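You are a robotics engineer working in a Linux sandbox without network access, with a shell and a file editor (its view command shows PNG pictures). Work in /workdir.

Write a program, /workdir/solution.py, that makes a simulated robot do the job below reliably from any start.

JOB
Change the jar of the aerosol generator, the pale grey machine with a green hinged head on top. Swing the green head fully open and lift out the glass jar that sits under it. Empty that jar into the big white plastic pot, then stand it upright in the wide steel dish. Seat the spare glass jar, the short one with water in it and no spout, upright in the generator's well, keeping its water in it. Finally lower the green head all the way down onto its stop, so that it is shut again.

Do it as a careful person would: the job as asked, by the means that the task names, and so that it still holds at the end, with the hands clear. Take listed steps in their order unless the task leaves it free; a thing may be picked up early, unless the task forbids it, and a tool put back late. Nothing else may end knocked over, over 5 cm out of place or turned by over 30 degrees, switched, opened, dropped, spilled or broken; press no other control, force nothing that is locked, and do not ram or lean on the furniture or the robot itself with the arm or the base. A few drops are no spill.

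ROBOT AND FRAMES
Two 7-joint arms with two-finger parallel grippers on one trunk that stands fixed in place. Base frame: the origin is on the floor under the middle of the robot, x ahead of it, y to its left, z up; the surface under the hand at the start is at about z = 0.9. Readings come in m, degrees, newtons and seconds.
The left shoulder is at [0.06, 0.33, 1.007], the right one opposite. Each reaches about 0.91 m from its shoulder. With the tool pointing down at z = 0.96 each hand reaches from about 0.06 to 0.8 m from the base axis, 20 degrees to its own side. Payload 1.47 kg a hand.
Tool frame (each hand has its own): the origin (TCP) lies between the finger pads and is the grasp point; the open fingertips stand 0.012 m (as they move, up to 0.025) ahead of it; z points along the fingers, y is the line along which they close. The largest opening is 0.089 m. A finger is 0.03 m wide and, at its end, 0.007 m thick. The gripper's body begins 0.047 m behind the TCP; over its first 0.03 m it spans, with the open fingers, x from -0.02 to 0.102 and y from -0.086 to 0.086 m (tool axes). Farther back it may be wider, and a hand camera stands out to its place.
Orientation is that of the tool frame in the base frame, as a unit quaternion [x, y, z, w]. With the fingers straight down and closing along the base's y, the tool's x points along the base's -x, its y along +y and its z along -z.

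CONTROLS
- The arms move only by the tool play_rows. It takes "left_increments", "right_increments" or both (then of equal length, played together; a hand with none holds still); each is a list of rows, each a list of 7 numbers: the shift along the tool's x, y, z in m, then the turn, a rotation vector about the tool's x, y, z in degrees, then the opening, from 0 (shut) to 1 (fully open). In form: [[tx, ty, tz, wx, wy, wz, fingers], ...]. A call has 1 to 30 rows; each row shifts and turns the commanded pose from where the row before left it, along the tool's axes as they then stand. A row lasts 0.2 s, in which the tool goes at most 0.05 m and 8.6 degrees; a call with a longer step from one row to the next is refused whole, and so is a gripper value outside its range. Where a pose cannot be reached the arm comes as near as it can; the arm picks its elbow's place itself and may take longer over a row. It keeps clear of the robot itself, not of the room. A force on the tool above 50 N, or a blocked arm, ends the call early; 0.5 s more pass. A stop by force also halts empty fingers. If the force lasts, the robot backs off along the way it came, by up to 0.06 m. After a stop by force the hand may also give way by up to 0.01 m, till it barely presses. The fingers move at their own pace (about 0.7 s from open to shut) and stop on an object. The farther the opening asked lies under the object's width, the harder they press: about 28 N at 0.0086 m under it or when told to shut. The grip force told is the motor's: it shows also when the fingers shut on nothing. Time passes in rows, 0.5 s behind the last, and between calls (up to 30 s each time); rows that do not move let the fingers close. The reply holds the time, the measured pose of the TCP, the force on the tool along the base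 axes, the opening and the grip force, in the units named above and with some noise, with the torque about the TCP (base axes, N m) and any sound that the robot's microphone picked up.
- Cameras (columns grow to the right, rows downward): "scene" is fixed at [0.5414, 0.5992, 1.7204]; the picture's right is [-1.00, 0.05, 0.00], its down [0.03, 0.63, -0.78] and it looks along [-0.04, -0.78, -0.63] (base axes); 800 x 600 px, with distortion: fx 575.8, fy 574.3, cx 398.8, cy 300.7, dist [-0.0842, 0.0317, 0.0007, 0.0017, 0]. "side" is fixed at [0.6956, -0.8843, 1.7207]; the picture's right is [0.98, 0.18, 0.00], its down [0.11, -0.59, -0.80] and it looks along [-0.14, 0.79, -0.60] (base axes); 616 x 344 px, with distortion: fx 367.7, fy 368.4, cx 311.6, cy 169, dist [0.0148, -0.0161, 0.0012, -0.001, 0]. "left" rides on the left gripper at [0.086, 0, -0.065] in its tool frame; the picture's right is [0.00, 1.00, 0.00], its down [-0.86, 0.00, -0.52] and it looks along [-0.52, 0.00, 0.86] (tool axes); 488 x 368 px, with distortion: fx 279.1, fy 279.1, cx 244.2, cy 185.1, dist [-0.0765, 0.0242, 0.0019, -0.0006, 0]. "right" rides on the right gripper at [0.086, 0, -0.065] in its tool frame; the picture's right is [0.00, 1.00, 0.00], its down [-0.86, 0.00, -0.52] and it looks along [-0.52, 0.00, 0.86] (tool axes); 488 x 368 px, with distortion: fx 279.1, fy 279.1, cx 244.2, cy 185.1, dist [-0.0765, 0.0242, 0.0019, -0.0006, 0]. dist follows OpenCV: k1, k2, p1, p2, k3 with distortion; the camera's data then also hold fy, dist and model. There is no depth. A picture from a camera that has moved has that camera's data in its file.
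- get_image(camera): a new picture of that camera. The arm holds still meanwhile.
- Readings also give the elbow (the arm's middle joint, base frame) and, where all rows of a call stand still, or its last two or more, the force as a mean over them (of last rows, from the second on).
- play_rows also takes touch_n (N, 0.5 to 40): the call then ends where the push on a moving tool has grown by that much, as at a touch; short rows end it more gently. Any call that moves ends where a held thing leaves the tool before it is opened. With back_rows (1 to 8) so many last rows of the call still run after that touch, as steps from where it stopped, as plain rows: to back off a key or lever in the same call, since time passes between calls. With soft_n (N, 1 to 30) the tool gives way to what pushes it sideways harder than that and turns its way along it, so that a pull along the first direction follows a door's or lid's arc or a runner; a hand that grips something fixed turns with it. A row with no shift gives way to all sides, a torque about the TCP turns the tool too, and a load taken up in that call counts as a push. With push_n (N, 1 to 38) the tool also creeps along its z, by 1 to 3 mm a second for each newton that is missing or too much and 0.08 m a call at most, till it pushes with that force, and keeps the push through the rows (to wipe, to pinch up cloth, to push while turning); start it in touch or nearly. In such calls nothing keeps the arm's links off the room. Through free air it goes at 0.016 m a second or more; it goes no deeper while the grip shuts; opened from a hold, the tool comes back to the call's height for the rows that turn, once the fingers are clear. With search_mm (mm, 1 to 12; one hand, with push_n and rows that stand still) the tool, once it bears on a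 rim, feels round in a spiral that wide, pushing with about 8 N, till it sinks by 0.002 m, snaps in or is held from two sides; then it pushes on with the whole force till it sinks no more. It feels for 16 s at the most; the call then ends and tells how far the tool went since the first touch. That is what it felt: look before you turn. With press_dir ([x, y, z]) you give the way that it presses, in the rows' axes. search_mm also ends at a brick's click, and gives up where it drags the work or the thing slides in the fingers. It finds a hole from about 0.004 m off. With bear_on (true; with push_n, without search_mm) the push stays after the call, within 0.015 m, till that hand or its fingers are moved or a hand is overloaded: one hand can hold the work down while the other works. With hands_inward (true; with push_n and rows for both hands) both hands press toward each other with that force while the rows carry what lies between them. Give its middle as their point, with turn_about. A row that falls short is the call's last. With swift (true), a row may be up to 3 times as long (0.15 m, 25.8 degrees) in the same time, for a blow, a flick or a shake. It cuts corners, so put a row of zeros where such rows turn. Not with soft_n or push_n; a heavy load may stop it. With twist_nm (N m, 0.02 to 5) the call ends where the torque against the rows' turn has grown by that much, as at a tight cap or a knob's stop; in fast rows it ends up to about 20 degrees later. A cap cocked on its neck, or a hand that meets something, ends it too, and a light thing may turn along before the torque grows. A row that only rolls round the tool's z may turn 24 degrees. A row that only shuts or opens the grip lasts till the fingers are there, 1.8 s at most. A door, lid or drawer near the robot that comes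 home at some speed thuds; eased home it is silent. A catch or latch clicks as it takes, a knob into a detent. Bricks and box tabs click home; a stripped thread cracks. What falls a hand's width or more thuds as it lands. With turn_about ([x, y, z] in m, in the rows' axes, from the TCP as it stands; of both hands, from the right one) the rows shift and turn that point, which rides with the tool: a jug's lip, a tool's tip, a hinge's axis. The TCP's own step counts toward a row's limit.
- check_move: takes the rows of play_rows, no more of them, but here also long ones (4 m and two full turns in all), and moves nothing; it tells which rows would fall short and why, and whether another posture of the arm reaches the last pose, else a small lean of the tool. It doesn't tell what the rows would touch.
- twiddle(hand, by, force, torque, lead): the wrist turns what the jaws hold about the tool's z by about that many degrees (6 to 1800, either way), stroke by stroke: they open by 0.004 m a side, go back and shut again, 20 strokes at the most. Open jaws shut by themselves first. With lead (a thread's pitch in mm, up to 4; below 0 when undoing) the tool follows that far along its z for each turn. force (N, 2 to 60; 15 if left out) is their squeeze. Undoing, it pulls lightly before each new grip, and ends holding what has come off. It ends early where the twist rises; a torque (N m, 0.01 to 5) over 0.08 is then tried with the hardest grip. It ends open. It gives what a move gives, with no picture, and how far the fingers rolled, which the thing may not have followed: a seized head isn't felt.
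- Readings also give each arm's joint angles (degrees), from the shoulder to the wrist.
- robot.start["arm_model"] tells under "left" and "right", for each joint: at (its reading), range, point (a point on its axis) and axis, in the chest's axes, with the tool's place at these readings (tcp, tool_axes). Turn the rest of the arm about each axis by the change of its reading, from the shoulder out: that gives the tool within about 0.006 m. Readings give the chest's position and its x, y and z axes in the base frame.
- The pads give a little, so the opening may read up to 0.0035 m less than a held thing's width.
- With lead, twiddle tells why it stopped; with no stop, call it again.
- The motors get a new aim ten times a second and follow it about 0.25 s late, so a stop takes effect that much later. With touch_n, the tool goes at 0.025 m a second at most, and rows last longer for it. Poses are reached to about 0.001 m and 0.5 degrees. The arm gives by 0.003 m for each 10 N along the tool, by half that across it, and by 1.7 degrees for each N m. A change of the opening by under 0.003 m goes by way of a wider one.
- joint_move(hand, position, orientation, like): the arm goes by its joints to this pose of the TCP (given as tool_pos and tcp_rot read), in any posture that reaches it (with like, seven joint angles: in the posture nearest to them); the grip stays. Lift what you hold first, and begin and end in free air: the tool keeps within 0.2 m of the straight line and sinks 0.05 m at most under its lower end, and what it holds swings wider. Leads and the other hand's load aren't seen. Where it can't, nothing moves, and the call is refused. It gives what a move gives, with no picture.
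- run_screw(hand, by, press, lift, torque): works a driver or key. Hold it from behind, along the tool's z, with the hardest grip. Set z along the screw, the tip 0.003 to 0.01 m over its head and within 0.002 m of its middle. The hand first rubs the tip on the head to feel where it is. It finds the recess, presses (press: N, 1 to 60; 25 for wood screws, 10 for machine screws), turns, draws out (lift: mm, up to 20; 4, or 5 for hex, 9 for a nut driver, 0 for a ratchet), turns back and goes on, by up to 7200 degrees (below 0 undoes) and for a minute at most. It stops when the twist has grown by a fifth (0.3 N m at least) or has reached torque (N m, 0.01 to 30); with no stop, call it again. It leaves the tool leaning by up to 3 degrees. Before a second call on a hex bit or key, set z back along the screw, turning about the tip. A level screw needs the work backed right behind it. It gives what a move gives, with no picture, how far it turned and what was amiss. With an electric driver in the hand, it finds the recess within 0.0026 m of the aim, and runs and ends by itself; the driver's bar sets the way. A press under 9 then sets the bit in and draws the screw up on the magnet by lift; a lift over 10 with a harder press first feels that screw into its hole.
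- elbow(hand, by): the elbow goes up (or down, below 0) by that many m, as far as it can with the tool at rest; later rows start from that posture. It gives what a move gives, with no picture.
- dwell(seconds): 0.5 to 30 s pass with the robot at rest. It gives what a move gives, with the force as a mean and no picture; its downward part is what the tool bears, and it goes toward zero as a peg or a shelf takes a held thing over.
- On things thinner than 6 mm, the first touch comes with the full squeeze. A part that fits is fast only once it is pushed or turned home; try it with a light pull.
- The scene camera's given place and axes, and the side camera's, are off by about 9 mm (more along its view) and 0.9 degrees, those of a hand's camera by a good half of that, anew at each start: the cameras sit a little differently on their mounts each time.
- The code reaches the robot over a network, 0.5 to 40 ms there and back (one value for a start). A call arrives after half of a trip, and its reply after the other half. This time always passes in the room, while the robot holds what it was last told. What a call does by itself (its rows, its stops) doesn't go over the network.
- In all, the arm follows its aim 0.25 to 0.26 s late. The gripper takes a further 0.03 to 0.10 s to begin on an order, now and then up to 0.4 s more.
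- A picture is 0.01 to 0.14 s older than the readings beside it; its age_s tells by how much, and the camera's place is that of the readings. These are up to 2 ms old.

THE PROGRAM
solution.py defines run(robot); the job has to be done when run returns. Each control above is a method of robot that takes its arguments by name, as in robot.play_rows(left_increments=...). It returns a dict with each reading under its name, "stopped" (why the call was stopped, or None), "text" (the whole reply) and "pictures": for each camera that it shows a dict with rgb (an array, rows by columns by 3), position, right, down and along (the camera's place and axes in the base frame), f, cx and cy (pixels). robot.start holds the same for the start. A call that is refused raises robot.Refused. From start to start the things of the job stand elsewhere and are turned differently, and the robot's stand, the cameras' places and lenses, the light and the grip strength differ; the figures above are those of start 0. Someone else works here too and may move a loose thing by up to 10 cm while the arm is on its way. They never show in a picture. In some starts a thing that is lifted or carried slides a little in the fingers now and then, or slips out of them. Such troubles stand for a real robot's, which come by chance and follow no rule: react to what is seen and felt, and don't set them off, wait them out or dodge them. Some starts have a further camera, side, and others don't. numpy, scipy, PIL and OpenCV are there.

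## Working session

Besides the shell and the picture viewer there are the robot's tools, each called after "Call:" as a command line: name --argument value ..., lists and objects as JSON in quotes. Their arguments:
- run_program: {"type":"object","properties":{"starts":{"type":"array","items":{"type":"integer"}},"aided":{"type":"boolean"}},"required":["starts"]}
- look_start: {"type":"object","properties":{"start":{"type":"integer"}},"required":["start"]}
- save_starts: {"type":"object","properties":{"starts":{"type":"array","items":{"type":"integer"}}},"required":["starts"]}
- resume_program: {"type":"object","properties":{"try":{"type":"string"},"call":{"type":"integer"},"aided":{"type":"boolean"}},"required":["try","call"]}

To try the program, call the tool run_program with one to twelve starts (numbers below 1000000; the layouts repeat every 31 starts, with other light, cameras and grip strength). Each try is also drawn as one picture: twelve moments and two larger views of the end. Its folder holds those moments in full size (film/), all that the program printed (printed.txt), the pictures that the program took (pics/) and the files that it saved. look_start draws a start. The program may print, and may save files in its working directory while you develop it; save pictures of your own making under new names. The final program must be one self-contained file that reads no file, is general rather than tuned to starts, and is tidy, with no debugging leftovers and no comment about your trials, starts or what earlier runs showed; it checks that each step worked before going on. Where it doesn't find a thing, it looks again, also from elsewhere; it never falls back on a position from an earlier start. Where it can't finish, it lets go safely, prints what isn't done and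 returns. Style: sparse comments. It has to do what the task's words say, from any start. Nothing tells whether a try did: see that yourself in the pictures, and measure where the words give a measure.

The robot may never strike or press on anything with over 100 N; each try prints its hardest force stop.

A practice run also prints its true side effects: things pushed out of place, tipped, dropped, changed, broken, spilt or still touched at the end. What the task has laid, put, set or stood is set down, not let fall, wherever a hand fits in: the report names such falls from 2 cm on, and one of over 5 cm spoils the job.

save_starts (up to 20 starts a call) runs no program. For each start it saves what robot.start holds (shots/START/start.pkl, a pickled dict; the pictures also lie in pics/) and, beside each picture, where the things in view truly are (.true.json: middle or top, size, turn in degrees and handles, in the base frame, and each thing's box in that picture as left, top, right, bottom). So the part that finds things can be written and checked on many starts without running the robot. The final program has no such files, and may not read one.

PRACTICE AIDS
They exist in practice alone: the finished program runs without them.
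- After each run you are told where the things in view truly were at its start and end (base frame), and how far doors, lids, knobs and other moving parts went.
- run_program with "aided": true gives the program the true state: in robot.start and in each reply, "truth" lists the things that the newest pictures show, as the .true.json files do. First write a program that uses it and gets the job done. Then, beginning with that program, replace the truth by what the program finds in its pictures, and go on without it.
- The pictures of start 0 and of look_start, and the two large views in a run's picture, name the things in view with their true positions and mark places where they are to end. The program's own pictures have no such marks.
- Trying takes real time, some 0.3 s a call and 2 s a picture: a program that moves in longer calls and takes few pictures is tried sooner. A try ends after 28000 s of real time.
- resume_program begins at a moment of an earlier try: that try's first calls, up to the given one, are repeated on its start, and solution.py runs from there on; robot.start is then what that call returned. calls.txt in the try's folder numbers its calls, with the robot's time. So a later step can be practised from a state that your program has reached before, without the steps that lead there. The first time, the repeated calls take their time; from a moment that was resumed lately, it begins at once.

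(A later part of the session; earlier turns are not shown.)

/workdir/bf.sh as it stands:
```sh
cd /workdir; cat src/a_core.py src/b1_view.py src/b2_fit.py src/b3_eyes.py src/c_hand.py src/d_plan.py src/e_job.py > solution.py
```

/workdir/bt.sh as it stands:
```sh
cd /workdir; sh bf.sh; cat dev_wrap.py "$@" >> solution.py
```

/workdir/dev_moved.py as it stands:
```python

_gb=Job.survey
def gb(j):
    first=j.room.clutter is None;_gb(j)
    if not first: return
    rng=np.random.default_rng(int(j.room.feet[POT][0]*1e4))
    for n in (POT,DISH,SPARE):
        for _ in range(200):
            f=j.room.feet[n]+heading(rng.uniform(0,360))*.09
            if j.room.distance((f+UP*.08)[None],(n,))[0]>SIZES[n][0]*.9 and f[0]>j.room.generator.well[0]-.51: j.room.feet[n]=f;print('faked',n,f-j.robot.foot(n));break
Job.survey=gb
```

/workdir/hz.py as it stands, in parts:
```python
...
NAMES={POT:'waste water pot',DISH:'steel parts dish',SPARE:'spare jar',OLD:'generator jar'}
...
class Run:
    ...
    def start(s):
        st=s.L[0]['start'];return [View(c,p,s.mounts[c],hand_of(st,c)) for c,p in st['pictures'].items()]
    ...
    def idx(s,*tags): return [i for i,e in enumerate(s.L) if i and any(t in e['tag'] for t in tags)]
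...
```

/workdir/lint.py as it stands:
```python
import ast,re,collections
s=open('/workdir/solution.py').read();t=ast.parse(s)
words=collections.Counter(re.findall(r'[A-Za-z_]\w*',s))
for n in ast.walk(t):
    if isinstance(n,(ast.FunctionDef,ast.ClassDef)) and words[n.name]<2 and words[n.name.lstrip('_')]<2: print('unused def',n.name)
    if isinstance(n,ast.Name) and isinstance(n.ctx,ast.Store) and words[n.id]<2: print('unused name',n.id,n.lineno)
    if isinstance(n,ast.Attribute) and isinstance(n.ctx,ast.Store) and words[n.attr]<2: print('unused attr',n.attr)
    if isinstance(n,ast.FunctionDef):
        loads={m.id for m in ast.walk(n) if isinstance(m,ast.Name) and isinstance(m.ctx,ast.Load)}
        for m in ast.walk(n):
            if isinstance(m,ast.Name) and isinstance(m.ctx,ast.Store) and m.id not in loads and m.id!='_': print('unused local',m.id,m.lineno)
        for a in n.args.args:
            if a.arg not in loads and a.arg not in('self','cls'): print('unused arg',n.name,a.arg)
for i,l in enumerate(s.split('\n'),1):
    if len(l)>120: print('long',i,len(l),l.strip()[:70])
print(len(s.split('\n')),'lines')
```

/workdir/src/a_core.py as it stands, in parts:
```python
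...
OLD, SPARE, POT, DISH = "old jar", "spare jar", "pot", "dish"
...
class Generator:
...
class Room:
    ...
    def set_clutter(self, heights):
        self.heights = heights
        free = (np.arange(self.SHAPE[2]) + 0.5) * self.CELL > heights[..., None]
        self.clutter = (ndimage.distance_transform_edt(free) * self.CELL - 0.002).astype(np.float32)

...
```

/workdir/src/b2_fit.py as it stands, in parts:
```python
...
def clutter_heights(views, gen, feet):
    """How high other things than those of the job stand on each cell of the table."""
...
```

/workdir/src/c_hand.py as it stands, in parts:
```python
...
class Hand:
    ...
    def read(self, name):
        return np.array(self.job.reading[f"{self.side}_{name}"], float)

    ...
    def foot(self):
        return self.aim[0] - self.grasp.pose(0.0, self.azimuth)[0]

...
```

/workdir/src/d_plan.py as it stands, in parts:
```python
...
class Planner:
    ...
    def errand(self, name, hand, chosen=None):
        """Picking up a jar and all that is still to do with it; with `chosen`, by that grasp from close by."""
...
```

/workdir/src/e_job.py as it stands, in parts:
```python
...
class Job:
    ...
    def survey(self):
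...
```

```bash
cd /workdir && cat hz.py; grep -H -E "^(reach|onward)" runs/0[2-4]*/printed.txt | sed 's/runs\///;s/\/printed.txt//' | awk '{split($1,a,"start");split(a[2],b,":");print "L" b[1]%31, $0}' | sort | cut -c1-130
```

```text
"""offline harness"""
import pickle,glob,os,sys,time,numpy as np,cv2
from lg import log,lab
from tile import tile
np.set_printoptions(precision=4,suppress=True,linewidth=200)
exec(''.join(open(f).read() for f in ['/workdir/src/a_core.py']+sorted(glob.glob('/workdir/src/b*.py'))))
RUNS=sorted(r.split('/')[-2] for r in glob.glob('/workdir/runs/*/log.pkl') if int(r.split('/')[-2][:3])>=14)
NAMES={POT:'waste water pot',DISH:'steel parts dish',SPARE:'spare jar',OLD:'generator jar'}
def hand_of(rd,c): return ((np.array(rd[c+'_tool_pos']),Rotation.from_quat(rd[c+'_tcp_rot']).as_matrix()),rd[c+'_opening']) if c in SIDES else None
class Run:
    def __init__(s,name,cal=True):
        s.name=name;s.L=L=log(name);st=L[0]['start'];s.mounts={c:np.zeros(6) for c in st['pictures']}
        f=f'/workdir/runs/{name}/mounts.pkl'
        if cal and os.path.exists(f):
            for c,m in pickle.load(open(f,'rb')).items(): s.mounts[c][:]=m
        s.T=L[-1]['truth'];s.W=np.array(s.T['well of the generator']['top'],float)
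        s.ns=next((i for i,e in enumerate(L) if i and not e['tag'].startswith(('survey','get_bearings','gb.'))),len(L))
    def start(s):
        st=s.L[0]['start'];return [View(c,p,s.mounts[c],hand_of(st,c)) for c,p in st['pictures'].items()]
    def view(s,i):
        e=s.L[i];v=View(e['cam'],e['pic'],s.mounts[e['cam']],hand_of(e['reading'],e['cam']))
        if not hasattr(s,'arms'): s.arms={h:Arm(s.L[0]['start'],h) for h in SIDES}
        for h,a in s.arms.items(): v.mask_balls(np.c_[a.balls(np.radians(e['reading'][h+'_joint angles'])[None])[0],a.radii])
        return v
    def survey(s): return [s.view(i) for i in range(1,s.ns)]
    def idx(s,*tags): return [i for i,e in enumerate(s.L) if i and any(t in e['tag'] for t in tags)]
    def foot(s,i,n):
        t=s.L[i]['truth'].get(NAMES[n]) or s.T[NAMES[n]];return np.array(t['centre'][:2]+[t['centre'][2]-JAR_H/2+.0005 if 'jar' in n else TABLE])
def img(v,gain=True):
    r=v.rgb*(220/np.percentile(v.rgb,98) if gain else 1);return np.ascontiguousarray(r.clip(0,255).astype(np.uint8)[:,:,::-1])
def draw(im,v,pts,col=(0,0,255),k=1):
    for p in v.project(np.reshape(pts,(-1,3))):
        if abs(p).max()<5000: cv2.circle(im,tuple(int(x) for x in ((p+.5)*k-.5)*16),10,col,-1,cv2.LINE_AA,4)
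    return im
L14 031_start200:onward 125 2.6 [0.4, 0.9, 0.0, 0.0] pit32 pou-131 asi45 dow-39
L14 031_start200:onward 142 2.9 [0.5, 1.0, 0.0, 0.0] pit31 dow-39
L14 036_start231:onward 114 2.6 [0.7, 0.2, 0.4, 0.0] pit29 dow-77
L14 036_start231:onward 97 2.7 [0.8, 0.2, 0.1, 0.0] pit30 pou-108 asi38 dow-76
L27 037_start244:reach 175 left 2.5 [0.7, 0.0, 0.0, 0.6] 
L8 020_start8:reach 164 left 3.1 [0.5, 0.9, 0.0, 0.0] pit35 pic34 pou-74 asi64 dow-162
L8 023_start8:reach 144 left 3.6 [0.9, 0.0, 0.0, 0.0] pit28 pic-2 sea-11
L8 035_start225:onward 101 4.8 [0.6, 0.9, 0.8, 0.2] pit30 pou-118 asi-12 dow43
L8 035_start225:onward 118 4.9 [0.6, 0.9, 0.9, 0.3] pit28 dow44
L8 035_start225:reach 91 right 5.8 [0.7, 0.7, 0.6, 1.3] pit29 pic-13 pou-116 asi14 dow53
L8 042_start256:reach 87 left 2.8 [0.4, 0.9, 0.2, 0.0] pit32 pic-2 pou-82 asi67 dow-134
L8 046_start256:onward 126 5.1 [0.6, 1.0, 0.8, 0.4] pit30 pou-121 asi-11 dow42
L8 046_start256:onward 143 3.9 [0.6, 1.0, 0.4, 0.3] pit27 dow45
L8 046_start256:reach 116 right 6.3 [0.8, 1.0, 0.9, 0.1] pit29 pic-9 pou-116 asi43 dow50
L8 046_start256:reach 96 right 4.9 [0.6, 0.8, 0.8, 0.6] pit30 pic-10 pou-120 asi-13 dow46
```

```bash
cd /workdir && cat > t_l8.py <<'E'
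"""spread of planner costs on one layout: python t_l8.py run"""
from hz import *
cv2.setNumThreads(1)
exec(open('src/c_hand.py').read()+open('src/d_plan.py').read()+open('src/e_job.py').read())
class Eyes:
    def __init__(s,j): pass
class Rb: pass
r=sys.argv[1]
R=Run(r);rb=Rb();rb.start=R.L[0]['start'];j=Job(rb);room=j.room;room.generator=g=Generator(R.W,0,100)
i=R.idx('swing_head.see_head')[1];j.reading=dict(R.L[i]['reading']);print(R.L[i]['tag'],R.L[i]['cam'])
for h in j.hands: h.aim=h.pose;h.parked=h.side!=R.L[i]['cam']
room.feet={n:R.foot(1,n) for n in NAMES};V=R.survey()+[v for v in R.start() if v.hand]
g.angle=0;room.set_clutter(clutter_heights(V,g,room.feet));del V;g.angle=100
for k in range(8):
    for h in j.hands:
        t=time.process_time();b=j.planner.errand(OLD,h)
        print(h.side,'%.1f'%b['cost'],b['worst'].round(2),*['%s%d'%(k[:3],b[k]) for k in('pitch','pick','pour','aside','down')],'%.1fs'%(time.process_time()-t),end='   |   ')
    print()
E
(python t_l8.py 046_start256 > view/l8a.txt 2>&1 &  python t_l8.py 042_start256 > view/l8b.txt 2>&1; wait); cat view/l8a.txt view/l8b.txt
```

```text
swing_head.see_head.head.take left
left 11.6 [0.37 1.07 0.43 0.01] pit28 pic-1 pou-79 asi65 dow-199 7.3s   |   right 4.6 [0.73 0.71 0.76 0.08] pit31 pic0 pou-110 asi-5 dow46 6.6s   |   
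left 10.7 [0.18 1.07 0.   0.05] pit30 pic6 pou-90 asi74 dow-167 6.5s   |   right 4.8 [0.66 0.92 0.72 0.15] pit32 pic-2 pou-122 asi-12 dow43 6.1s   |   
left 2.3 [0.03 0.99 0.   0.08] pit28 pic11 pou-81 asi68 dow-140 6.4s   |   right 5.0 [0.74 0.89 0.7  0.  ] pit29 pic0 pou-107 asi1 dow43 6.2s   |   
left 10.6 [0.01 1.06 0.   0.05] pit30 pic15 pou-90 asi71 dow-135 6.6s   |   right 5.5 [0.77 0.91 0.79 0.07] pit31 pic-15 pou-114 asi55 dow48 6.4s   |   
left 2.0 [0.03 0.92 0.   0.02] pit32 pic8 pou-84 asi72 dow-160 6.3s   |   right 3.6 [0.64 0.78 0.22 0.57] pit32 pic-7 pou-120 asi0 dow47 5.8s   |   
left 10.6 [0.08 1.06 0.   0.03] pit32 pic-9 pou-83 asi73 dow-164 7.0s   |   right 4.3 [0.72 0.71 0.67 0.01] pit33 pic-4 pou-107 asi-1 dow44 6.3s   |   
left 2.4 [0.06 1.   0.21 0.04] pit31 pic15 pou-81 asi69 dow-193 6.6s   |   right 5.3 [0.71 0.92 0.78 0.09] pit30 pic-3 pou-115 asi12 dow45 7.0s   |   
left 2.3 [0.09 0.94 0.26 0.  ] pit31 pic16 pou-90 asi73 dow-199 6.6s   |   right 4.9 [0.72 0.86 0.71 0.04] pit32 pic0 pou-116 asi1 dow44 6.7s   |   
swing_head.see_head.head.take left
left 11.4 [0.37 1.04 0.42 0.01] pit28 pic-1 pou-79 asi65 dow-199 6.8s   |   right 5.8 [0.77 0.93 0.82 0.08] pit29 pic-11 pou-112 asi47 dow48 6.7s   |   
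left 10.4 [0.09 1.02 0.   0.  ] pit33 pic-8 pou-86 asi73 dow-163 6.6s   |   right 6.0 [0.74 0.96 0.89 0.34] pit29 pic-13 pou-116 asi-3 dow48 6.1s   |   
left 2.3 [0.03 0.98 0.   0.08] pit28 pic11 pou-81 asi68 dow-140 6.2s   |   right 5.0 [0.78 0.77 0.75 0.  ] pit32 pic-9 pou-108 asi46 dow48 6.0s   |   
left 10.5 [0.01 1.04 0.   0.05] pit30 pic15 pou-90 asi71 dow-158 6.4s   |   right 6.1 [0.79 0.91 0.87 0.26] pit31 pic-1 pou-111 asi1 dow52 6.5s   |   
left 2.9 [0.4  0.99 0.   0.01] pit31 pic-11 pou-80 asi66 dow-155 6.7s   |   right 3.8 [0.8  0.43 0.42 0.38] pit30 pic-8 pou-108 asi8 dow54 6.4s   |   
left 10.6 [0.19 1.03 0.   0.  ] pit30 pic20 pou-79 asi72 dow-160 7.3s   |   right 5.1 [0.73 0.67 0.82 0.66] pit34 pic-9 pou-117 asi-4 dow49 6.6s   |   
left 2.3 [0.06 0.96 0.21 0.04] pit31 pic15 pou-81 asi69 dow-193 6.9s   |   right 4.9 [0.74 0.79 0.76 0.08] pit32 pic-16 pou-112 asi10 dow46 6.9s   |   
left 10.5 [0.06 1.01 0.17 0.09] pit29 pic10 pou-82 asi69 dow-190 7.0s   |   right 4.3 [0.72 0.76 0.62 0.  ] pit33 pic-6 pou-106 asi2 dow43 7.0s   |   
```

```bash
cd /workdir; sh bt.sh dev_moved.py
```

```text
(no output)
```

Call:
run_program --starts '[254,255,257,277]' --aided true

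```text
start 254: the program ran to its end; ended at 411 s after 222 calls; force stops 0; side effects: none; picture: runs/047_start254/film.png
truly, at the start (base frame, m): generator head middle [0.724, -0.24, 1.091], turned to -0.0 degrees (shut 0.0, open 100.0); generator jar middle [0.705, -0.24, 1.039], turned -90.0 degrees; waste water pot middle [0.313, -0.592, 0.965], turned 169.0 degrees; steel parts dish middle [0.292, -0.285, 0.921], turned -72.0 degrees; spare jar middle [0.304, 0.023, 0.939], turned 88.0 degrees; well of the generator top [0.705, -0.24, 1.0], turned -90.0 degrees; weighing dish middle [0.48, 0.265, 0.912], turned -90.0 degrees; stirring spoon middle [0.54, 0.41, 0.907], turned -83.0 degrees; salt pot middle [0.52, 0.16, 0.93], turned -90.0 degrees; lab oven heat dial middle [0.509, 0.575, 0.972], turned to 0.0 degrees (shut 0.0, open 270.0); lab balance tare button middle [0.661, 0.28, 0.961], slid to -0.0 (shut 0.0, open 0.002); beaker middle [0.5, 0.05, 0.947], turned -90.0 degrees; cleaner spray trigger middle [0.713, 0.13, 1.125], turned to -0.0 degrees (shut 0.0, open 20.0); lab oven door middle [0.526, 0.732, 1.255], turned to 0.0 degrees (shut 0.0, open 110.0)
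truly, at the end (base frame, m): generator head middle [0.724, -0.24, 1.091], turned to -0.0 degrees (shut 0.0, open 100.0); generator jar middle [0.292, -0.286, 0.953], turned -167.0 degrees; waste water pot middle [0.313, -0.592, 0.965], turned 170.0 degrees; steel parts dish middle [0.292, -0.285, 0.921], turned -72.0 degrees; spare jar middle [0.705, -0.239, 1.039], turned 4.0 degrees; well of the generator top [0.705, -0.24, 1.0], turned -90.0 degrees; lab oven door middle [0.526, 0.732, 1.255], turned to 0.0 degrees (shut 0.0, open 110.0)
truly, parts that move: generator head turns from 0 (shut) to 100 (open) degrees: -0 at the start, -0 to 100 on the way, -0 at the end; lab oven heat dial turns from 0 (shut) to 270 (open) degrees: 0 at the start, 0 to 0 on the way, 0 at the end; lab balance tare button slides from 0 (shut) to 2 (open) mm: -0 at the start, -0 to -0 on the way, -0 at the end; cleaner spray trigger turns from 0 (shut) to 20 (open) degrees: -0 at the start, -0 to -0 on the way, -0 at the end; lab oven door turns from 0 (shut) to 110 (open) degrees: 0 at the start, 0 to 0 on the way, 0 at the end; generator switch turns from -12 (shut) to 12 (open) degrees: -12 at the start, -12 to -12 on the way, -12 at the end; fan speed dial turns from -120 (shut) to 120 (open) degrees: -120 at the start, -120 to -120 on the way, -120 at the end; fan switch turns from -12 (shut) to 12 (open) degrees: -12 at the start, -12 to -12 on the way, -12 at the end
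faked pot [0.0754 0.0478 0.    ]
faked dish [-0.0908 -0.0048  0.    ]
faked spare jar [-0.0143 -0.09    0.    ]
reach 62 right 2.7 [0.8, 0.0, 0.0, 0.1] 
  held 157 [-0.2, -0.4, 0.6] h 72 tilt -0/0
cpu 79 pics 58

start 255: the program ran to its end; ended at 365 s after 201 calls; force stops 0; side effects: none; picture: runs/047_start255/film.png
truly, at the start (base frame, m): generator head middle [0.724, 0.26, 1.091], turned to -0.0 degrees (shut 0.0, open 100.0); generator jar middle [0.705, 0.26, 1.039], turned -90.0 degrees; waste water pot middle [0.327, -0.134, 0.965], turned -167.0 degrees; steel parts dish middle [0.286, 0.111, 0.921], turned -134.0 degrees; spare jar middle [0.292, 0.392, 0.939], turned 150.0 degrees; well of the generator top [0.705, 0.26, 1.0], turned -90.0 degrees; coarse filter middle [0.515, -0.305, 0.95], turned -99.0 degrees; absolute filter middle [0.495, -0.21, 0.95], turned -86.0 degrees; clogged filter middle [0.52, -0.12, 0.95], turned -77.0 degrees
truly, at the end (base frame, m): generator head middle [0.724, 0.26, 1.091], turned to -0.0 degrees (shut 0.0, open 100.0); generator jar middle [0.286, 0.111, 0.953], turned -161.0 degrees; waste water pot middle [0.327, -0.134, 0.965], turned -166.0 degrees; steel parts dish middle [0.286, 0.111, 0.921], turned -134.0 degrees; spare jar middle [0.704, 0.26, 1.039], turned 172.0 degrees; well of the generator top [0.705, 0.26, 1.0], turned -90.0 degrees
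truly, parts that move: generator head turns from 0 (shut) to 100 (open) degrees: -0 at the start, -0 to 100 on the way, -0 at the end; cleaner spray trigger turns from 0 (shut) to 20 (open) degrees: -0 at the start, -0 to -0 on the way, -0 at the end; lab balance side door slides from 0 (shut) to 108 (open) mm: 0 at the start, 0 to 0 on the way, 0 at the end; generator switch turns from -12 (shut) to 12 (open) degrees: -12 at the start, -12 to -12 on the way, -12 at the end; fan speed dial turns from -120 (shut) to 120 (open) degrees: -120 at the start, -120 to -120 on the way, -120 at the end; fan switch turns from -12 (shut) to 12 (open) degrees: -12 at the start, -12 to -12 on the way, -12 at the end
faked pot [-0.0819 -0.0383  0.    ]
faked dish [ 0.0294 -0.0846  0.    ]
faked spare jar [-0.0055  0.0902  0.    ]
cpu 74 pics 53

start 257: the program ran to its end; ended at 398 s after 207 calls; force stops 0; side effects: none; picture: runs/047_start257/film.png
truly, at the start (base frame, m): generator head middle [0.774, 0.11, 1.091], turned to -0.0 degrees (shut 0.0, open 100.0); generator jar middle [0.755, 0.11, 1.039], turned -90.0 degrees; waste water pot middle [0.402, -0.241, 0.965], turned -108.0 degrees; steel parts dish middle [0.324, 0.129, 0.921], turned -143.0 degrees; spare jar middle [0.464, 0.51, 0.939], turned 96.0 degrees; well of the generator top [0.755, 0.11, 1.0], turned -90.0 degrees; absolute filter middle [0.545, -0.36, 0.95], turned -86.0 degrees; clogged filter middle [0.57, -0.27, 0.95], turned -77.0 degrees; coarse filter middle [0.565, -0.455, 0.95], turned -99.0 degrees; memory card middle [0.53, -0.18, 0.902], turned -78.0 degrees
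truly, at the end (base frame, m): generator head middle [0.774, 0.11, 1.091], turned to -0.0 degrees (shut 0.0, open 100.0); generator jar middle [0.326, 0.132, 0.953], turned -40.0 degrees; waste water pot middle [0.402, -0.241, 0.965], turned -108.0 degrees; steel parts dish middle [0.324, 0.129, 0.921], turned -143.0 degrees; spare jar middle [0.755, 0.109, 1.039], turned 74.0 degrees; well of the generator top [0.755, 0.11, 1.0], turned -90.0 degrees
truly, parts that move: generator head turns from 0 (shut) to 100 (open) degrees: -0 at the start, -0 to 100 on the way, -0 at the end; cleaner spray trigger turns from 0 (shut) to 20 (open) degrees: -0 at the start, -0 to -0 on the way, -0 at the end; generator switch turns from -12 (shut) to 12 (open) degrees: -12 at the start, -12 to -12 on the way, -12 at the end; fan speed dial turns from -120 (shut) to 120 (open) degrees: -120 at the start, -120 to -120 on the way, -120 at the end; fan switch turns from -12 (shut) to 12 (open) degrees: -12 at the start, -12 to -12 on the way, -12 at the end; lab balance tare button slides from 0 (shut) to 2 (open) mm: -0 at the start, -0 to -0 on the way, -0 at the end; lab balance side door slides from 0 (shut) to 108 (open) mm: 0 at the start, 0 to 0 on the way, 0 at the end; lab oven heat dial turns from 0 (shut) to 270 (open) degrees: 0 at the start, 0 to 0 on the way, 0 at the end
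faked pot [-0.0856  0.0246  0.    ]
faked dish [ 0.0744 -0.0508  0.    ]
faked spare jar [-0.0737  0.0527  0.    ]
  held 122 [-2.3, -0.8, -0.6] h 53 tilt 1/4
  held 127 [-1.6, -2.7, -0.3] h 55 tilt -0/6
  held 132 [-1.1, -2.6, -1.0] h 56 tilt 0/6
cpu 96 pics 53

start 277: the program ran to its end; ended at 402 s after 226 calls; force stops 0; side effects: none; picture: runs/047_start277/film.png
truly, at the start (base frame, m): generator head middle [0.824, 0.11, 1.091], turned to -0.0 degrees (shut 0.0, open 100.0); generator jar middle [0.805, 0.11, 1.039], turned -90.0 degrees; waste water pot middle [0.414, -0.163, 0.965], turned -14.0 degrees; steel parts dish middle [0.343, 0.236, 0.921], turned -101.0 degrees; spare jar middle [0.678, 0.295, 0.939], turned 13.0 degrees; well of the generator top [0.805, 0.11, 1.0], turned -90.0 degrees; absolute filter middle [0.595, -0.36, 0.95], turned -86.0 degrees; clogged filter middle [0.62, -0.27, 0.95], turned -77.0 degrees; coarse filter middle [0.615, -0.455, 0.95], turned -99.0 degrees; memory card middle [0.58, -0.18, 0.902], turned -78.0 degrees
truly, at the end (base frame, m): generator head middle [0.824, 0.11, 1.091], turned to -0.0 degrees (shut 0.0, open 100.0); generator jar middle [0.344, 0.236, 0.953], turned -43.0 degrees; waste water pot middle [0.414, -0.163, 0.965], turned -14.0 degrees; steel parts dish middle [0.343, 0.236, 0.921], turned -101.0 degrees; spare jar middle [0.805, 0.109, 1.039], turned -11.0 degrees; well of the generator top [0.805, 0.11, 1.0], turned -90.0 degrees
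truly, parts that move: generator head turns from 0 (shut) to 100 (open) degrees: -0 at the start, -0 to 100 on the way, -0 at the end; cleaner spray trigger turns from 0 (shut) to 20 (open) degrees: -0 at the start, -0 to -0 on the way, -0 at the end; lab balance side door slides from 0 (shut) to 108 (open) mm: 0 at the start, 0 to 0 on the way, 0 at the end; generator switch turns from -12 (shut) to 12 (open) degrees: -12 at the start, -12 to -12 on the way, -12 at the end; fan speed dial turns from -120 (shut) to 120 (open) degrees: -120 at the start, -120 to -120 on the way, -120 at the end; fan switch turns from -12 (shut) to 12 (open) degrees: -12 at the start, -12 to -12 on the way, -12 at the end
faked pot [0.0277 0.0852 0.    ]
faked dish [-0.0024  0.0899  0.    ]
faked spare jar [-0.0836 -0.0295  0.    ]
  held 161 [0.4, 0.3, 0.1] h 95 tilt -1/0
cpu 79 pics 58
```

```bash
cd /workdir; sh bf.sh; python lint.py; awk 'length>120' solution.py | wc -l; wc -l solution.py; grep -n -E "print\(|open\(|truth|pickle" solution.py; cat src/b1_view.py
```

```text
unused def __getitem__
unused def _glare
1769 lines
0
1768 solution.py
1764:            print(f"Held up: {reason}.")
1768:    print(f"Not done: {'; '.join(name for name, _ in steps)}.")


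# ---------------------------------------------------------------- pictures

GLASS_TINT = 0.02


def slopes(grey):
    return [cv2.Sobel(grey, cv2.CV_32F, k, 1 - k, scale=0.125) for k in (1, 0)]


class View:
    """A picture with the lens distortion taken out. `mount` corrects the camera's place and is shared."""
    BORDER = 24

    def __init__(self, camera, picture, mount, hand=None):
        self.camera, self.mount = camera, mount
        self.given = (np.array(picture["position"], float), Rotation.from_matrix(
            np.c_[picture["right"], picture["down"], picture["along"]]).as_matrix())
        fx, fy = picture["f"], picture.get("fy", picture["f"])
        lens = np.array([[fx, 0, picture["cx"]], [0, fy, picture["cy"]], [0, 0, 1]])
        self.lens = lens + [[0, 0, self.BORDER], [0, 0, self.BORDER], [0, 0, 0]]
        height, width = picture["rgb"].shape[:2]
        u, v = cv2.initUndistortRectifyMap(lens, np.array(picture.get("dist", [0.0] * 5), float), None, self.lens,
                                           (width + 2 * self.BORDER, height + 2 * self.BORDER), cv2.CV_32FC1)
        self.rgb = cv2.remap(picture["rgb"].astype(np.float32), u, v, cv2.INTER_CUBIC, borderMode=cv2.BORDER_REPLICATE)
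        self.rgb = self.rgb.clip(0, 255)
        self.framed = ((u > 2) & (u < width - 3) & (v > 2) & (v < height - 3)).astype(np.uint8)
        self.valid = self.framed.copy()
        if hand:
            self.mask_fingers(*hand)
        self.hand, self.fields, self.blurs = hand, {}, {}

    def pose(self, mount=None):
        mount = self.mount if mount is None else mount
        p, rot = self.given
        return p + rot @ mount[:3], rot @ Rotation.from_rotvec(mount[3:]).as_matrix()

    def project(self, points, mount=None):
        p, rot = self.pose(mount)
        image = (points - p) @ (self.lens @ rot.T).T
        return image[..., :2] / np.maximum(image[..., 2:], 1e-3)

    def rays(self, pixels, mount=None):
        p, rot = self.pose(mount)
        ways = np.c_[pixels, np.ones(len(pixels))] @ (rot @ np.linalg.inv(self.lens)).T
        return p, ways / np.linalg.norm(ways, axis=1, keepdims=True)

    def at_height(self, pixels, z):
        p, ways = self.rays(pixels)
        return p + ways * (z - p[2]) / np.minimum(ways[:, 2:], -1e-3)

    def mask_fingers(self, pose, opening):
        inner, tip = opening / 2 - 0.004, tip_ahead(opening) + 0.006
        for sign in (1, -1):
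            corners = [[x, sign * y, z] for x in (-0.02, 0.02) for y, z in (
                (inner, tip), (inner + 0.016, tip), (inner + 0.036, -0.045), (inner - 0.004, -0.045))]
            outline = cv2.convexHull(self.project(pose[0] + corners @ pose[1].T).astype(np.int32))
            cv2.fillConvexPoly(self.valid, outline, 0)

    def mask_balls(self, balls):
        p, rot = self.pose()
        for ball, pixel, depth in zip(balls, self.project(balls[:, :3]), (balls[:, :3] - p) @ rot[:, 2]):
            if depth > 0.15:
                cv2.circle(self.valid, pixel.astype(int).tolist(), int(self.lens[0, 0] * ball[3] / depth), 0, -1)

    def field(self, name):
        if name not in self.fields:
            self.fields[name] = getattr(self, "_" + name)()
        return self.fields[name]

    def _dark(self):
        return -np.sqrt(self.rgb.mean(2) / np.percentile(self.rgb.mean(2), 90))

    def _balanced(self):
        grey = self.rgb.mean(2)
        low, high = np.percentile(grey[self.valid > 0], [55, 92])
        return self.rgb / np.median(self.rgb[(grey >= low) & (grey <= high) & (self.valid > 0)], 0).clip(1)

    def _green(self):
        """The blue-green of the generator's head."""
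        r, g, b = np.moveaxis(self.field("balanced"), 2, 0)
        return (np.minimum(g, b) - r - np.maximum(b - g, 0)).clip(0)

    def _tint(self):
        """The faint blue-green of the jars' glass and of water."""
        return cv2.GaussianBlur(self.field("balanced") @ np.float32([-1, 0.5, 0.5]), (0, 0), 1.0)

    def _glare(self):
        return cv2.dilate((self.rgb.max(2) > 251).astype(np.float32), np.ones((3, 3)))

    def _grain(self):
        """Which way sharp edges run, as cosine and sine of twice their angle; faint and strong ones count alike."""
        (gx, gy), wide = (slopes(cv2.GaussianBlur(self.field("dark"), (0, 0), sigma)) for sigma in (0.8, 4.0))
        slope = np.hypot(gx, gy)
        # A shadow's soft edge is just as steep in the blurred picture.
        sharp = (slope - np.hypot(*wide)).clip(0) ** 2
        crest = sharp / (cv2.dilate(sharp, np.ones((5, 5))) + (2.5 * np.median(slope)) ** 2 + 1e-12)
        return np.dstack([gx ** 2 - gy ** 2, 2 * gx * gy]) * (crest / (slope ** 2 + 1e-12))[..., None]

    def _bare(self):
        """Wide stretches of plain, pale surface: nothing stands in front of these."""
        slope = np.hypot(*slopes(self.blurred("dark", 0.8)))
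        colour = cv2.GaussianBlur(self.field("balanced"), (0, 0), 1.5)
        plain = (slope < 0.006) & (np.ptp(colour, axis=2) < 0.09) & (colour.mean(2) > 0.6) & (self.valid > 0)
        plain = cv2.morphologyEx(plain.astype(np.uint8), cv2.MORPH_OPEN, np.ones((5, 5)))
        _, labels, stats, _ = cv2.connectedComponentsWithStats(plain, connectivity=4)
        return cv2.erode(plain * (stats[:, cv2.CC_STAT_AREA] > 0.03 * plain.size)[labels], np.ones((3, 3)))

    def blurred(self, name, sigma):
        if self.blurs.get(name, [None])[0] != sigma:
            self.blurs[name] = sigma, cv2.GaussianBlur(self.field(name), (0, 0), sigma)
        return self.blurs[name][1]

    def sample(self, image, pixels):
        flat = np.ascontiguousarray(pixels, np.float32).reshape(-1, 2)
        rows = np.resize(flat, (len(flat) // 1024 + 1, 1024, 2))
        values = cv2.remap(image, rows, None, cv2.INTER_LINEAR).reshape(-1, *image.shape[2:])
        return values[:len(flat)].reshape(pixels.shape[:-1] + image.shape[2:])

    def across(self, curve):
        """A curve's pixels and its outward normals in the picture."""
        p, rot = self.pose()
        matrix = (self.lens @ rot.T).astype(np.float32)
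        image = (curve.reshape(-1, 3).astype(np.float32) @ matrix.T).reshape(curve.shape)
        point = image[..., 0, :] - matrix @ p.astype(np.float32)
        pixels = point[..., :2] / np.maximum(point[..., 2:], 1e-3)
        (ax, ay), (ox, oy) = ([image[..., k, i] - pixels[..., i] * image[..., k, 2] for i in (0, 1)] for k in (1, 2))
        scale = np.sign(ay * ox - ax * oy) / (np.hypot(ax, ay) + 1e-9)
        return pixels, np.stack([ay * scale, -ax * scale], -1)

    def edge_along(self, curve, blur):
        """How well the picture's edges follow a curve, and where the curve is in view."""
        pixels, normals = self.across(curve)
        grain = self.sample(self.blurred("grain", blur), pixels)
        x, y = normals[..., 0], normals[..., 1]
        along = grain[..., 0] * (x * x - y * y) + grain[..., 1] * 2 * x * y
        return along * np.hypot(1, blur / 1.2), self.shows(pixels)

    def glass_inside(self, curve, blur):
        """How well a curve has glass or water on its inner side, and where the curve is in view."""
        pixels, normals = self.across(curve)
        tint, width = self.blurred("tint", blur / 2), 1.0 + blur
        step = (self.sample(tint, pixels - normals * width) - self.sample(tint, pixels + normals * width)) / GLASS_TINT
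        clear = self.sample(self.blurred("glare", width), pixels) < 0.15
        return np.tanh(step) * np.exp(-(step / 5) ** 2) * clear, self.shows(pixels) * clear

    def shows(self, pixels):
        return self.sample(self.valid, pixels)

    def snap(self, name, curve, reach, least):
        """Where, across the curve, a field drops outward most steeply: pixels, normals and which were found."""
        pixels, normals = self.across(curve)
        offsets = np.arange(-reach - 1.5, reach + 1.6, 0.5)
        lines = pixels[:, None] + normals[:, None] * offsets[:, None]
        drop = -ndimage.gaussian_filter1d(self.sample(self.field(name), lines), 2.0, order=1, mode="nearest") * 2
        k = np.argmax((drop * np.exp(-0.5 * (offsets / (1.2 * reach)) ** 2))[:, 2:-2], 1) + 2
        a, b, c = (drop[np.arange(len(k)), k + i] for i in (-1, 0, 1))
        shift = offsets[k] + 0.25 * np.clip((c - a) / np.maximum(2 * b - a - c, 1e-9), -2, 2)
        return pixels + normals * shift[:, None], normals, (b > least) & (np.abs(shift) < reach)

    def _features(self):
        """Small details: their pixels and their looks. Strip by strip, as the whole would take much memory."""
        grey = cv2.resize(-235 * self.field("dark"), None, fx=2, fy=2, interpolation=cv2.INTER_CUBIC)
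        mask = cv2.resize(cv2.erode(self.valid, np.ones((9, 9))), grey.shape[::-1])
        sift, found = cv2.SIFT_create(0, 3, 0.015, 10, 1.6, enable_precise_upscale=True), []
        for top in range(0, len(grey) - 96, 192):
            strip, inner = grey[top:top + 288].clip(0, 255).astype(np.uint8), mask[top:top + 288].copy()
            inner[:48] = inner[240:] = 0
            points, looks = sift.detectAndCompute(strip, inner)
            found += [np.r_[p.response, p.pt[0], p.pt[1] + top, looks[k]] for k, p in enumerate(points)]
        found = np.array(sorted(found, key=lambda row: -row[0])[:1200], np.float32).reshape(-1, 131)
        return found[:, 1:3] / 2 - 0.25, found[:, 3:]


# A curve is an array of [point, tangent, outward direction] along it.
def segment(a, b, outward, count=8):
    a, b = np.asarray(a, float), np.asarray(b, float)
    points = a + (b - a) * (np.arange(count)[:, None] + 0.5) / count
    return np.stack(np.broadcast_arrays(points, (b - a) / np.linalg.norm(b - a), outward), 1)


def circle(radius, height, count=48):
    angles = np.arange(count) * 360.0 / count
    return np.stack([heading(angles) * radius + UP * height, heading(angles + 90), heading(angles)], 1)


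def placed(curve, origin, axes=np.eye(3)):
    curve = curve @ np.swapaxes(axes, -1, -2)[..., None, :, :]
    return curve + np.asarray(origin)[..., None, None, :] * [[1], [0], [0]]


def softened(errors):
    """Residuals that give little weight to outliers."""
    return np.sign(errors) * np.sqrt(np.log1p(errors ** 2))


# Edges of a finger from the middle of its pad's tip: start, end, outward direction.
FINGER_EDGES = np.array([
    [0.015, 0.003, -0.002, 0.015, 0.0065, -0.002, 0, 0, 1],
    [0.01, 0.0, -0.0018, -0.012, 0.0, -0.0018, 0, 0, 1],
    [-0.0145, 0.0, -0.004, -0.0145, 0.0, -0.028, -1, 0, 0],
    [0.015, 0.0075, -0.004, 0.015, 0.0075, -0.014, 0, 1, 0],
    [0.015, 0.0085, -0.02, 0.015, 0.0085, -0.036, 0, 1, 0]])


def finger_outline(pose, opening):
    edges = np.concatenate([segment(*edge.reshape(3, 3), 4) for edge in FINGER_EDGES])
    edges = placed(edges, [0, opening / 2, tip_ahead(opening)])
    return placed(np.r_[edges, edges * [1, -1, 1]], *pose)


def matches(a, b):
    (pa, la), (pb, lb) = a.field("features"), b.field("features")
    if min(len(pa), len(pb)) < 2:
        return np.zeros((0, 2)), np.zeros((0, 2))
    pairs = [m for m, n in cv2.BFMatcher().knnMatch(la, lb, k=2) if m.distance < 0.78 * n.distance]
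    return pa[[m.queryIdx for m in pairs]], pb[[m.trainIdx for m in pairs]]


def calibrate(views, mounts):
    """Finds how the cameras sit: rays to the same detail have to meet, and the fingers have to show where they are."""
    cameras = list(mounts)
    spread = np.ravel([[0.005] * 3 + [0.006] * 3 if c in SIDES else [0.008] * 3 + [0.012] * 3 for c in cameras])

    def mount(x, view):
        return x.reshape(-1, 6)[cameras.index(view.camera)]

    def misses(x, a, b, pa, pb):
        (oa, ra), (ob, rb) = a.rays(pa, mount(x, a)), b.rays(pb, mount(x, b))
        na, nb = np.cross(oa - ob, rb), np.cross(oa - ob, ra)
        return (na * ra).sum(1) / np.sqrt((na ** 2).sum(1) / a.lens[0, 0] ** 2 + (nb ** 2).sum(1) / b.lens[0, 0] ** 2)

    pairs = [(a, b, *matches(a, b)) for k, a in enumerate(views) for b in views[:k]
             if np.linalg.norm(a.given[0] - b.given[0]) > 0.04]
    x = np.ravel([mounts[c] for c in cameras])
    for gate, scale, reach in ((25.0, 4.0, 0), (6.0, 1.2, 14), (2.0, 0.5, 5), (2.0, 0.4, 2.5)):
        near = [(a, b, pa[k], pb[k]) for a, b, pa, pb in pairs for k in [np.abs(misses(x, a, b, pa, pb)) < gate]
                if k.sum() > 3]
        fingers = [(view, curve[:, 0], *view.snap("dark", curve, reach, 0.03)) for view in views
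                   if view.hand and reach for curve in [finger_outline(*view.hand)]]

        def errors(x):
            off = [misses(x, *pair) / scale for pair in near]
            off += [((view.project(points, mount(x, view)) - pixels) * normals).sum(1)[found] / (2 * scale)
                    for view, points, pixels, normals, found in fingers]
            return np.r_[softened(np.concatenate(off + [[]])), x / spread]

        x = least_squares(errors, x, x_scale=spread, max_nfev=10).x
        for camera, values in zip(cameras, x.reshape(-1, 6)):
            mounts[camera][:] = values
```

```bash
cd /workdir && cat src/b2_fit.py
```

```text
# ---------------------------------------------------------------- shapes and their fits

GLASS_R, GLASS_H = 0.0335, 0.078
RIMS = {POT: ((0.0595, 0.13), (0.056, 0.012)), DISH: ((0.075, 0.04), (0.063, 0.012))}


def cylinder_outline(foot, axes, radius, height, eye, count=48):
    """The outline of cylinders as seen from `eye`: the far part of the top, the near part of the foot, the sides."""
    local = apply(np.swapaxes(axes, -1, -2), eye - foot)
    bearing = np.degrees(np.arctan2(local[..., 1:2], local[..., :1]))
    half = np.degrees(np.arccos(np.minimum(radius / np.hypot(local[..., :1], local[..., 1:2]), 1)))
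    around = (np.arange(count) + 0.5) * 360.0 / count - 180.0
    out = heading(bearing + around)
    arcs = np.stack([out * radius + UP * height * (np.abs(around) > half)[..., None], np.cross(UP, out), out], -2)
    ups = (np.arange(count // 8) + 0.5) / (count // 8)
    out = heading(bearing + half * np.repeat([1, -1], len(ups)))
    sides = np.stack(np.broadcast_arrays(out * radius + UP * height * np.tile(ups, 2)[:, None], UP, out), -2)
    return placed(np.concatenate([arcs, sides], -3), foot, axes)


def plate_outline(eye):
    """Edges of the head's plate between a face turned to `eye` and one turned away, in the head's frame."""
    edges = []
    for along in range(3):
        i, j = (along + 1) % 3, (along + 2) % 3
        for a, b in ((0, 0), (0, 1), (1, 0), (1, 1)):
            ends, out = PLATE.copy(), np.zeros(3)
            ends[:, i], ends[:, j], out[i], out[j] = PLATE[a, i], PLATE[b, j], 2 * a - 1, 2 * b - 1
            turned = ((eye - ends[0]) * out)[[i, j]]
            if turned.prod() < 0:
                ends -= out * PLATE_ROUNDING * (1 - np.hypot(*turned) / np.abs(turned).sum())
                ends[:, along] += [0.004, -0.004]
                edges.append(segment(*ends, out, (16, 12, 1)[along]))
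    return np.concatenate(edges)


def leaning(lean):
    """Axes of jars whose tops lean by these degrees toward x and y."""
    return Rotation.from_rotvec(np.radians(vec(-lean[..., 1], lean[..., 0], 0.0)).reshape(-1, 3)).as_matrix().reshape(
        lean.shape[:-1] + (3, 3))


def pooled(results, doubt):
    """The mean support over all that is in view; `doubt` is a share of a picture counted as showing nothing."""
    seen = sum(seen.mean(-1) for _, seen in results)
    return sum((support * seen).mean(-1) for support, seen in results) / (seen + doubt * np.sqrt(np.maximum(seen, 1)))


def support(name, views, feet, slack, axes=np.eye(3), water=WATER_LEVEL):
    """How well the pictures bear out a thing at each of these places, give or take `slack` (about 0 to 1)."""
    count = 24 if slack > 0.003 else 48
    feet = feet + (UP - axes[..., 2]) * GRIP_HEIGHT
    results = []
    for view in views:
        eye = view.pose()[0]
        pixels = slack * view.lens[0, 0] / np.median(np.linalg.norm(feet + UP * 0.04 - eye, axis=-1))
        blur = float(np.clip(np.round(pixels * 2) / 2, 1.0, 8.0))
        if name in RIMS:
            results += [view.edge_along(placed(circle(*rim, count), feet), blur) for rim in RIMS[name]]
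            if name == POT:
                results.append(view.edge_along(cylinder_outline(feet, axes, POT_R, POT_H, eye, count), blur))
        else:
            outline = cylinder_outline(feet, axes, GLASS_R, GLASS_H, eye, count)
            glass, seen = view.glass_inside(outline, blur)
            rim = np.prod(view.edge_along(placed(circle(GLASS_R, GLASS_H, count), feet, axes), blur), 0)
            results.append((glass + 0.5 * (view.edge_along(outline, blur)[0] + rim.mean(-1, keepdims=True)), seen))
            if water is not None:
                surface = feet + axes[..., 2] * np.asarray(water)[..., None]
                results.append(view.glass_inside(placed(circle(WATER_R, 0, count), surface), blur))
    return pooled(results, 0.25 * np.sqrt(len(results) / len(views)))


def candidates(name, views, middle, reach, rng, count=4, **look):
    """The places within `reach` of `middle`, at its height, where the thing shows best: (support, foot), best first."""
    def grid(centre, half, step):
        places = centre + vec(*np.meshgrid(*(np.arange(-r, r + step / 2, step) for r in half), indexing="ij"), 0.0)
        return places.reshape(-1, 3), np.concatenate([support(name, views, part, step / 2, **look) for part in
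                                                      np.array_split(places, 1 + places.size // 4500)])

    places, coarse = grid(middle, reach, 0.008)
    peaks = np.where(coarse == ndimage.maximum_filter(coarse, 7), coarse, -1).ravel()
    found = []
    for peak in places[np.argsort(-peaks)[:count]]:
        near, fine = grid(peak, np.minimum(reach, 0.024), 0.004)
        place = near[fine.argmax()]
        for slack in (0.002, 0.001):
            shift, score = climb(lambda s: support(name, views, place + vec(*s.T, 0.0), slack, **look),
                                 [0, 0], [1.5 * slack] * 2, rng, 3, 40)
            place = place + vec(*shift, 0.0)
        found.append((score, place))
    return sorted(found, key=lambda item: -item[0])


def fit_leaning(name, views, foot, rng, water):
    """A jar near `foot` that may stand tilted on something: (support, foot, axes)."""
    x = np.r_[foot, 0.0, 0.0]
    for slack, spread in ((0.003, [0.005, 0.005, 0.005, 8, 8]), (0.001, [0.0015, 0.0015, 0.0015, 2, 2])):
        x, score = climb(lambda s: support(name, views, s[:, :3], slack, leaning(s[:, 3:]), water), x, spread, rng)
    return score, x[:3], leaning(x[3:])


def climb(score, start, spread, rng, rounds=7, count=200):
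    """Random search for the best score, narrowing round the best samples."""
    best, mean, root = np.array(start, float), np.array(start, float), np.diag(spread)
    for _ in range(rounds):
        samples = np.r_[[best], mean + rng.normal(size=(count, len(mean))) @ root.T]
        scores = score(samples)
        order = np.argsort(-scores)[:count // 8]
        best, mean = samples[order[0]], samples[order].mean(0)
        scatter = np.cov(samples[order].T) + 0.1 * root @ root.T
        root = np.linalg.cholesky(scatter + 1e-14 * np.eye(len(mean)))
    return best, scores.max()


def fit_generator(views, gen, spread, reaches):
    """Fits the head's plate and the well's ring to the edges near them.

    `spread` is how sure x, y, z, yaw and angle are beforehand. Also gives how many points of each lie on an edge."""
    def frames(x):
        g = Generator(x[:3], *x[3:])
        return g.head_frame(), (g.well, g.axes)

    start = np.r_[gen.well, gen.yaw, gen.angle]
    x = start
    for reach in reaches:
        nudged = [frames(x + step) for step in np.diag(spread) * 0.01]
        rows, offsets, parts = [], [], []
        for view in views:
            for part, (origin, axes) in enumerate(frames(x)):
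                eye = (view.pose()[0] - origin) @ axes
                local = cylinder_outline(np.zeros(3), np.eye(3), RING_R, RING_H, eye) if part else plate_outline(eye)
                curve = placed(local, origin, axes)
                pixels, normals, found = view.snap("dark" if part else "green", curve, reach, 0.02)
                found &= view.shows(pixels) > 0
                if part:
                    found &= view.sample(view.blurred("green", 2.0), pixels) < 0.04
                here = view.project(curve[:, 0])
                rates = [((view.project(placed(local, *n[part])[:, 0]) - here) * normals).sum(1) for n in nudged]
                rows.append(np.transpose(rates)[found] * 100)
                offsets.append(((pixels - here) * normals).sum(1)[found])
                parts += [part] * found.sum()
        rows, offsets, change = np.concatenate(rows), np.concatenate(offsets), np.zeros(5)
        for scale in np.geomspace(reach, max(0.6, reach / 6), 6):
            weighted = rows.T / (scale ** 2 + (rows @ change - offsets) ** 2)
            change = np.linalg.solve(weighted @ rows + np.eye(5), weighted @ offsets - (x - start) / spread)
        x = x + change * spread
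    return Generator(x[:3], *x[3:]), np.bincount(np.int_(parts), np.abs(rows @ change - offsets) < 1.2, 2)


def spot_head(view):
    """The shut head as the patch of its colour that is nearest its size: its middle, and how well the size fits."""
    colour = cv2.GaussianBlur(view.field("balanced"), (0, 0), 1.0)
    mask = (view.blurred("green", 1.0) > 0.4 * colour.max(2) + 0.02) & (view.valid > 0)
    size = np.prod(np.ptp(PLATE, axis=0)[:2])
    best = None, 0.0
    for contour in cv2.findContours(mask.astype(np.uint8), cv2.RETR_EXTERNAL, cv2.CHAIN_APPROX_NONE)[0]:
        points = view.at_height(contour[:, 0], TABLE + WELL_H + PLATE[:, 2].mean())[:, :2].astype(np.float32)
        middle, sides, _ = cv2.minAreaRect(points)
        ratio = cv2.contourArea(points) / (1.2 * size)
        fit = min(ratio, 1 / (ratio + 1e-9)) * (max(sides) < 0.22)
        if fit > best[1]:
            best = np.array(middle), fit
    return best


def head_angle(view, gen):
    """Roughly how far the head is open."""
    green, scores = view.blurred("green", 2.0), []
    angles = np.arange(0.0, HEAD_OPEN + 1)
    for angle in angles:
        origin, axes = Generator(gen.well, gen.yaw, angle).head_frame()
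        pixels, normals = view.across(placed(plate_outline((view.pose()[0] - origin) @ axes), origin, axes))
        scores.append(np.sum(view.sample(green, pixels - 3 * normals) - view.sample(green, pixels + 3 * normals)))
    return angles[np.argmax(scores)]


def fit_held(view, pose, grasp, rng, standing):
    """The grasp as the jar's rim and water line show it, and how well each of the two shows.

    While the jar is still standing its height is known, and the water's level is measured instead."""
    azimuth = np.degrees(np.arctan2(pose[1][0, 1], -pose[1][1, 1]))
    forward, across = heading(azimuth), heading(azimuth + 90)
    tilt = np.degrees(np.arctan2(-pose[1][:, 2] @ UP, pose[1][:, 2] @ forward)) - grasp.pitch
    start = np.array([grasp.ahead, grasp.height, tilt, 0.0, grasp.level, grasp.rim])

    def parts(x, blur):
        axes = turn(across, x[:, 2])
        feet = pose[0] - apply(axes, x[:, :1] * forward + x[:, 1:2] * UP) + x[:, 3:4] * across
        rim = placed(circle(JAR_R, 0, 64), feet + axes[..., 2] * x[:, 5:6], axes)
        water = placed(circle(WATER_R, 0, 48), feet + axes[..., 2] * x[:, 4:5])
        return [pooled([(view.glass_inside(curve, blur)[0] + 0.5 * view.edge_along(curve, blur)[0],
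                         view.sample(view.framed, view.across(curve)[0]))], 0.05) for curve in (rim, water)]

    def search(origin, spread, blur):
        def score(steps):
            x = origin + steps * spread
            rim, water = parts(x, blur)
            return (rim + water * (1.0 if grasp.level > JAR_FLOOR else 0.35)
                    - 0.12 * (1 - 1 / (1 + ((x[:, 2] - tilt) / 4) ** 2)) - (x[:, 3] / 0.006) ** 2)
        steps, best = climb(score, np.zeros(6), np.ones(6), rng, 6, 300)
        return best, origin + steps * spread

    if standing:
        free, guesses = np.array([1, 0, 0, 1, 1, 1]), [(0.0, [0.003, 0, 0, 0.001, 0.004, 0.002])]
    else:
        free = np.array([1, 1, 1, 1, 0, 0])
        guesses = [(0.0, [0.003, 0.003, 2, 0.0005, 0, 0]), (0.008, [0.005, 0.008, 7, 0.0005, 0, 0]),
                   (0.024, [0.005, 0.008, 4, 0.0005, 0, 0])]
    rough = [search(start + [0, slide, 0, 0, 0, 0], spread, 4.0)[1] for slide, spread in guesses]
    _, x = max((search(x, free * [0.0007, 0.001, 1, 0.0004, 0.0015, 0.001], 1.0) for x in rough), key=lambda r: r[0])
    return Grasp(grasp.pitch + tilt - x[2], *x[[0, 1, 4, 5]]), *(part[0] for part in parts(x[None], 1.0))


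def level_slice(views, z, step, shape):
    """The pictures laid on a level plane: how well their edges agree there, and in how many it shows bare."""
    grain, seen, bare = (np.zeros(shape + extra, np.float32) for extra in ((2,), (), ()))
    for view in views:
        p, rot = view.pose()
        if p[2] < z + 0.06:
            continue
        plane = view.lens @ rot.T @ np.c_[[0, step, 0], [step, 0, 0], vec(*Room.CORNER[:2] + step / 2, z) - p]
        ahead = plane[2, 0] * np.arange(shape[1]) + plane[2, 1] * np.arange(shape[0])[:, None] + plane[2, 2] > 0
        grey, plain = (cv2.warpPerspective(image, plane, shape[::-1], flags=cv2.INTER_LINEAR | cv2.WARP_INVERSE_MAP,
                                           borderValue=outside)
                       for image, outside in ((np.where(view.valid, view.blurred("dark", 0.7), np.nan), np.nan),
                                              (view.field("bare"), 0)))
        gx, gy = slopes(grey)
        known = np.isfinite(gx + gy) & ahead
        gx[~known] = gy[~known] = 0
        square = gx ** 2 + gy ** 2 + 0.012 ** 2
        grain += np.dstack([(gx ** 2 - gy ** 2) / square, 2 * gx * gy / square])
        seen += known
        bare += plain * ahead * (1.0 if view.hand else 0.5)
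    return cv2.GaussianBlur(np.hypot(*np.moveaxis(grain, 2, 0)) / (seen + 1), (0, 0), 1.2) * (seen >= 4), bare


def clutter_heights(views, gen, feet):
    """How high other things than those of the job stand on each cell of the table."""
    fine = 4
    step, shape = Room.CELL / fine, (Room.SHAPE[0] * fine, Room.SHAPE[1] * fine)
    on_table = level_slice(views, TABLE, step, shape)[1] >= 2
    hidden, highest_edge, highest_hidden = np.ones(shape, bool), np.zeros(shape), np.zeros(shape)
    for height in np.arange(0.0175, 0.33, 0.005):
        agreement, bare = level_slice(views, TABLE + height, step, shape)
        hidden &= bare < 1
        highest_hidden[hidden] = height
        highest_edge[hidden & (agreement > 0.42 + max(height - 0.13, 0) * 1.5)] = height
    highest_edge[:np.argmax(on_table.mean(1) > 0.2) + round(0.03 / step)] = 0

    edges, hull = (np.percentile(heights.reshape(Room.SHAPE[0], fine, Room.SHAPE[1], fine), 70, axis=(1, 3))
                   for heights in (highest_edge, highest_hidden))
    # Thin things show few edges toward the back of the bench, so there all that may hide something counts,
    # except right beside the things of the job, which hide the bench themselves.
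    x, y, _ = np.moveaxis((Room.cells() - gen.well) @ gen.axes, 2, 0)
    unseen = np.interp(x, [-0.12, -0.09, -0.03, 0.0], [0, 0.15, 0.15, 0.33])
    for name, foot in feet.items():
        near = Room.gaps(name, foot)
        edges[near < (0.03 if name in RIMS else 0.014)] = hull[near < 0.014] = unseen[near < 0.035] = 0
    edges = ndimage.maximum_filter(np.minimum(edges, ndimage.rank_filter(edges, -4, 5)), 3)
    heights = np.minimum(hull, np.maximum(edges, unseen))
    return np.where((np.abs(y) < 0.16) & (x > -0.2), np.minimum(heights, 0.085), heights)
```

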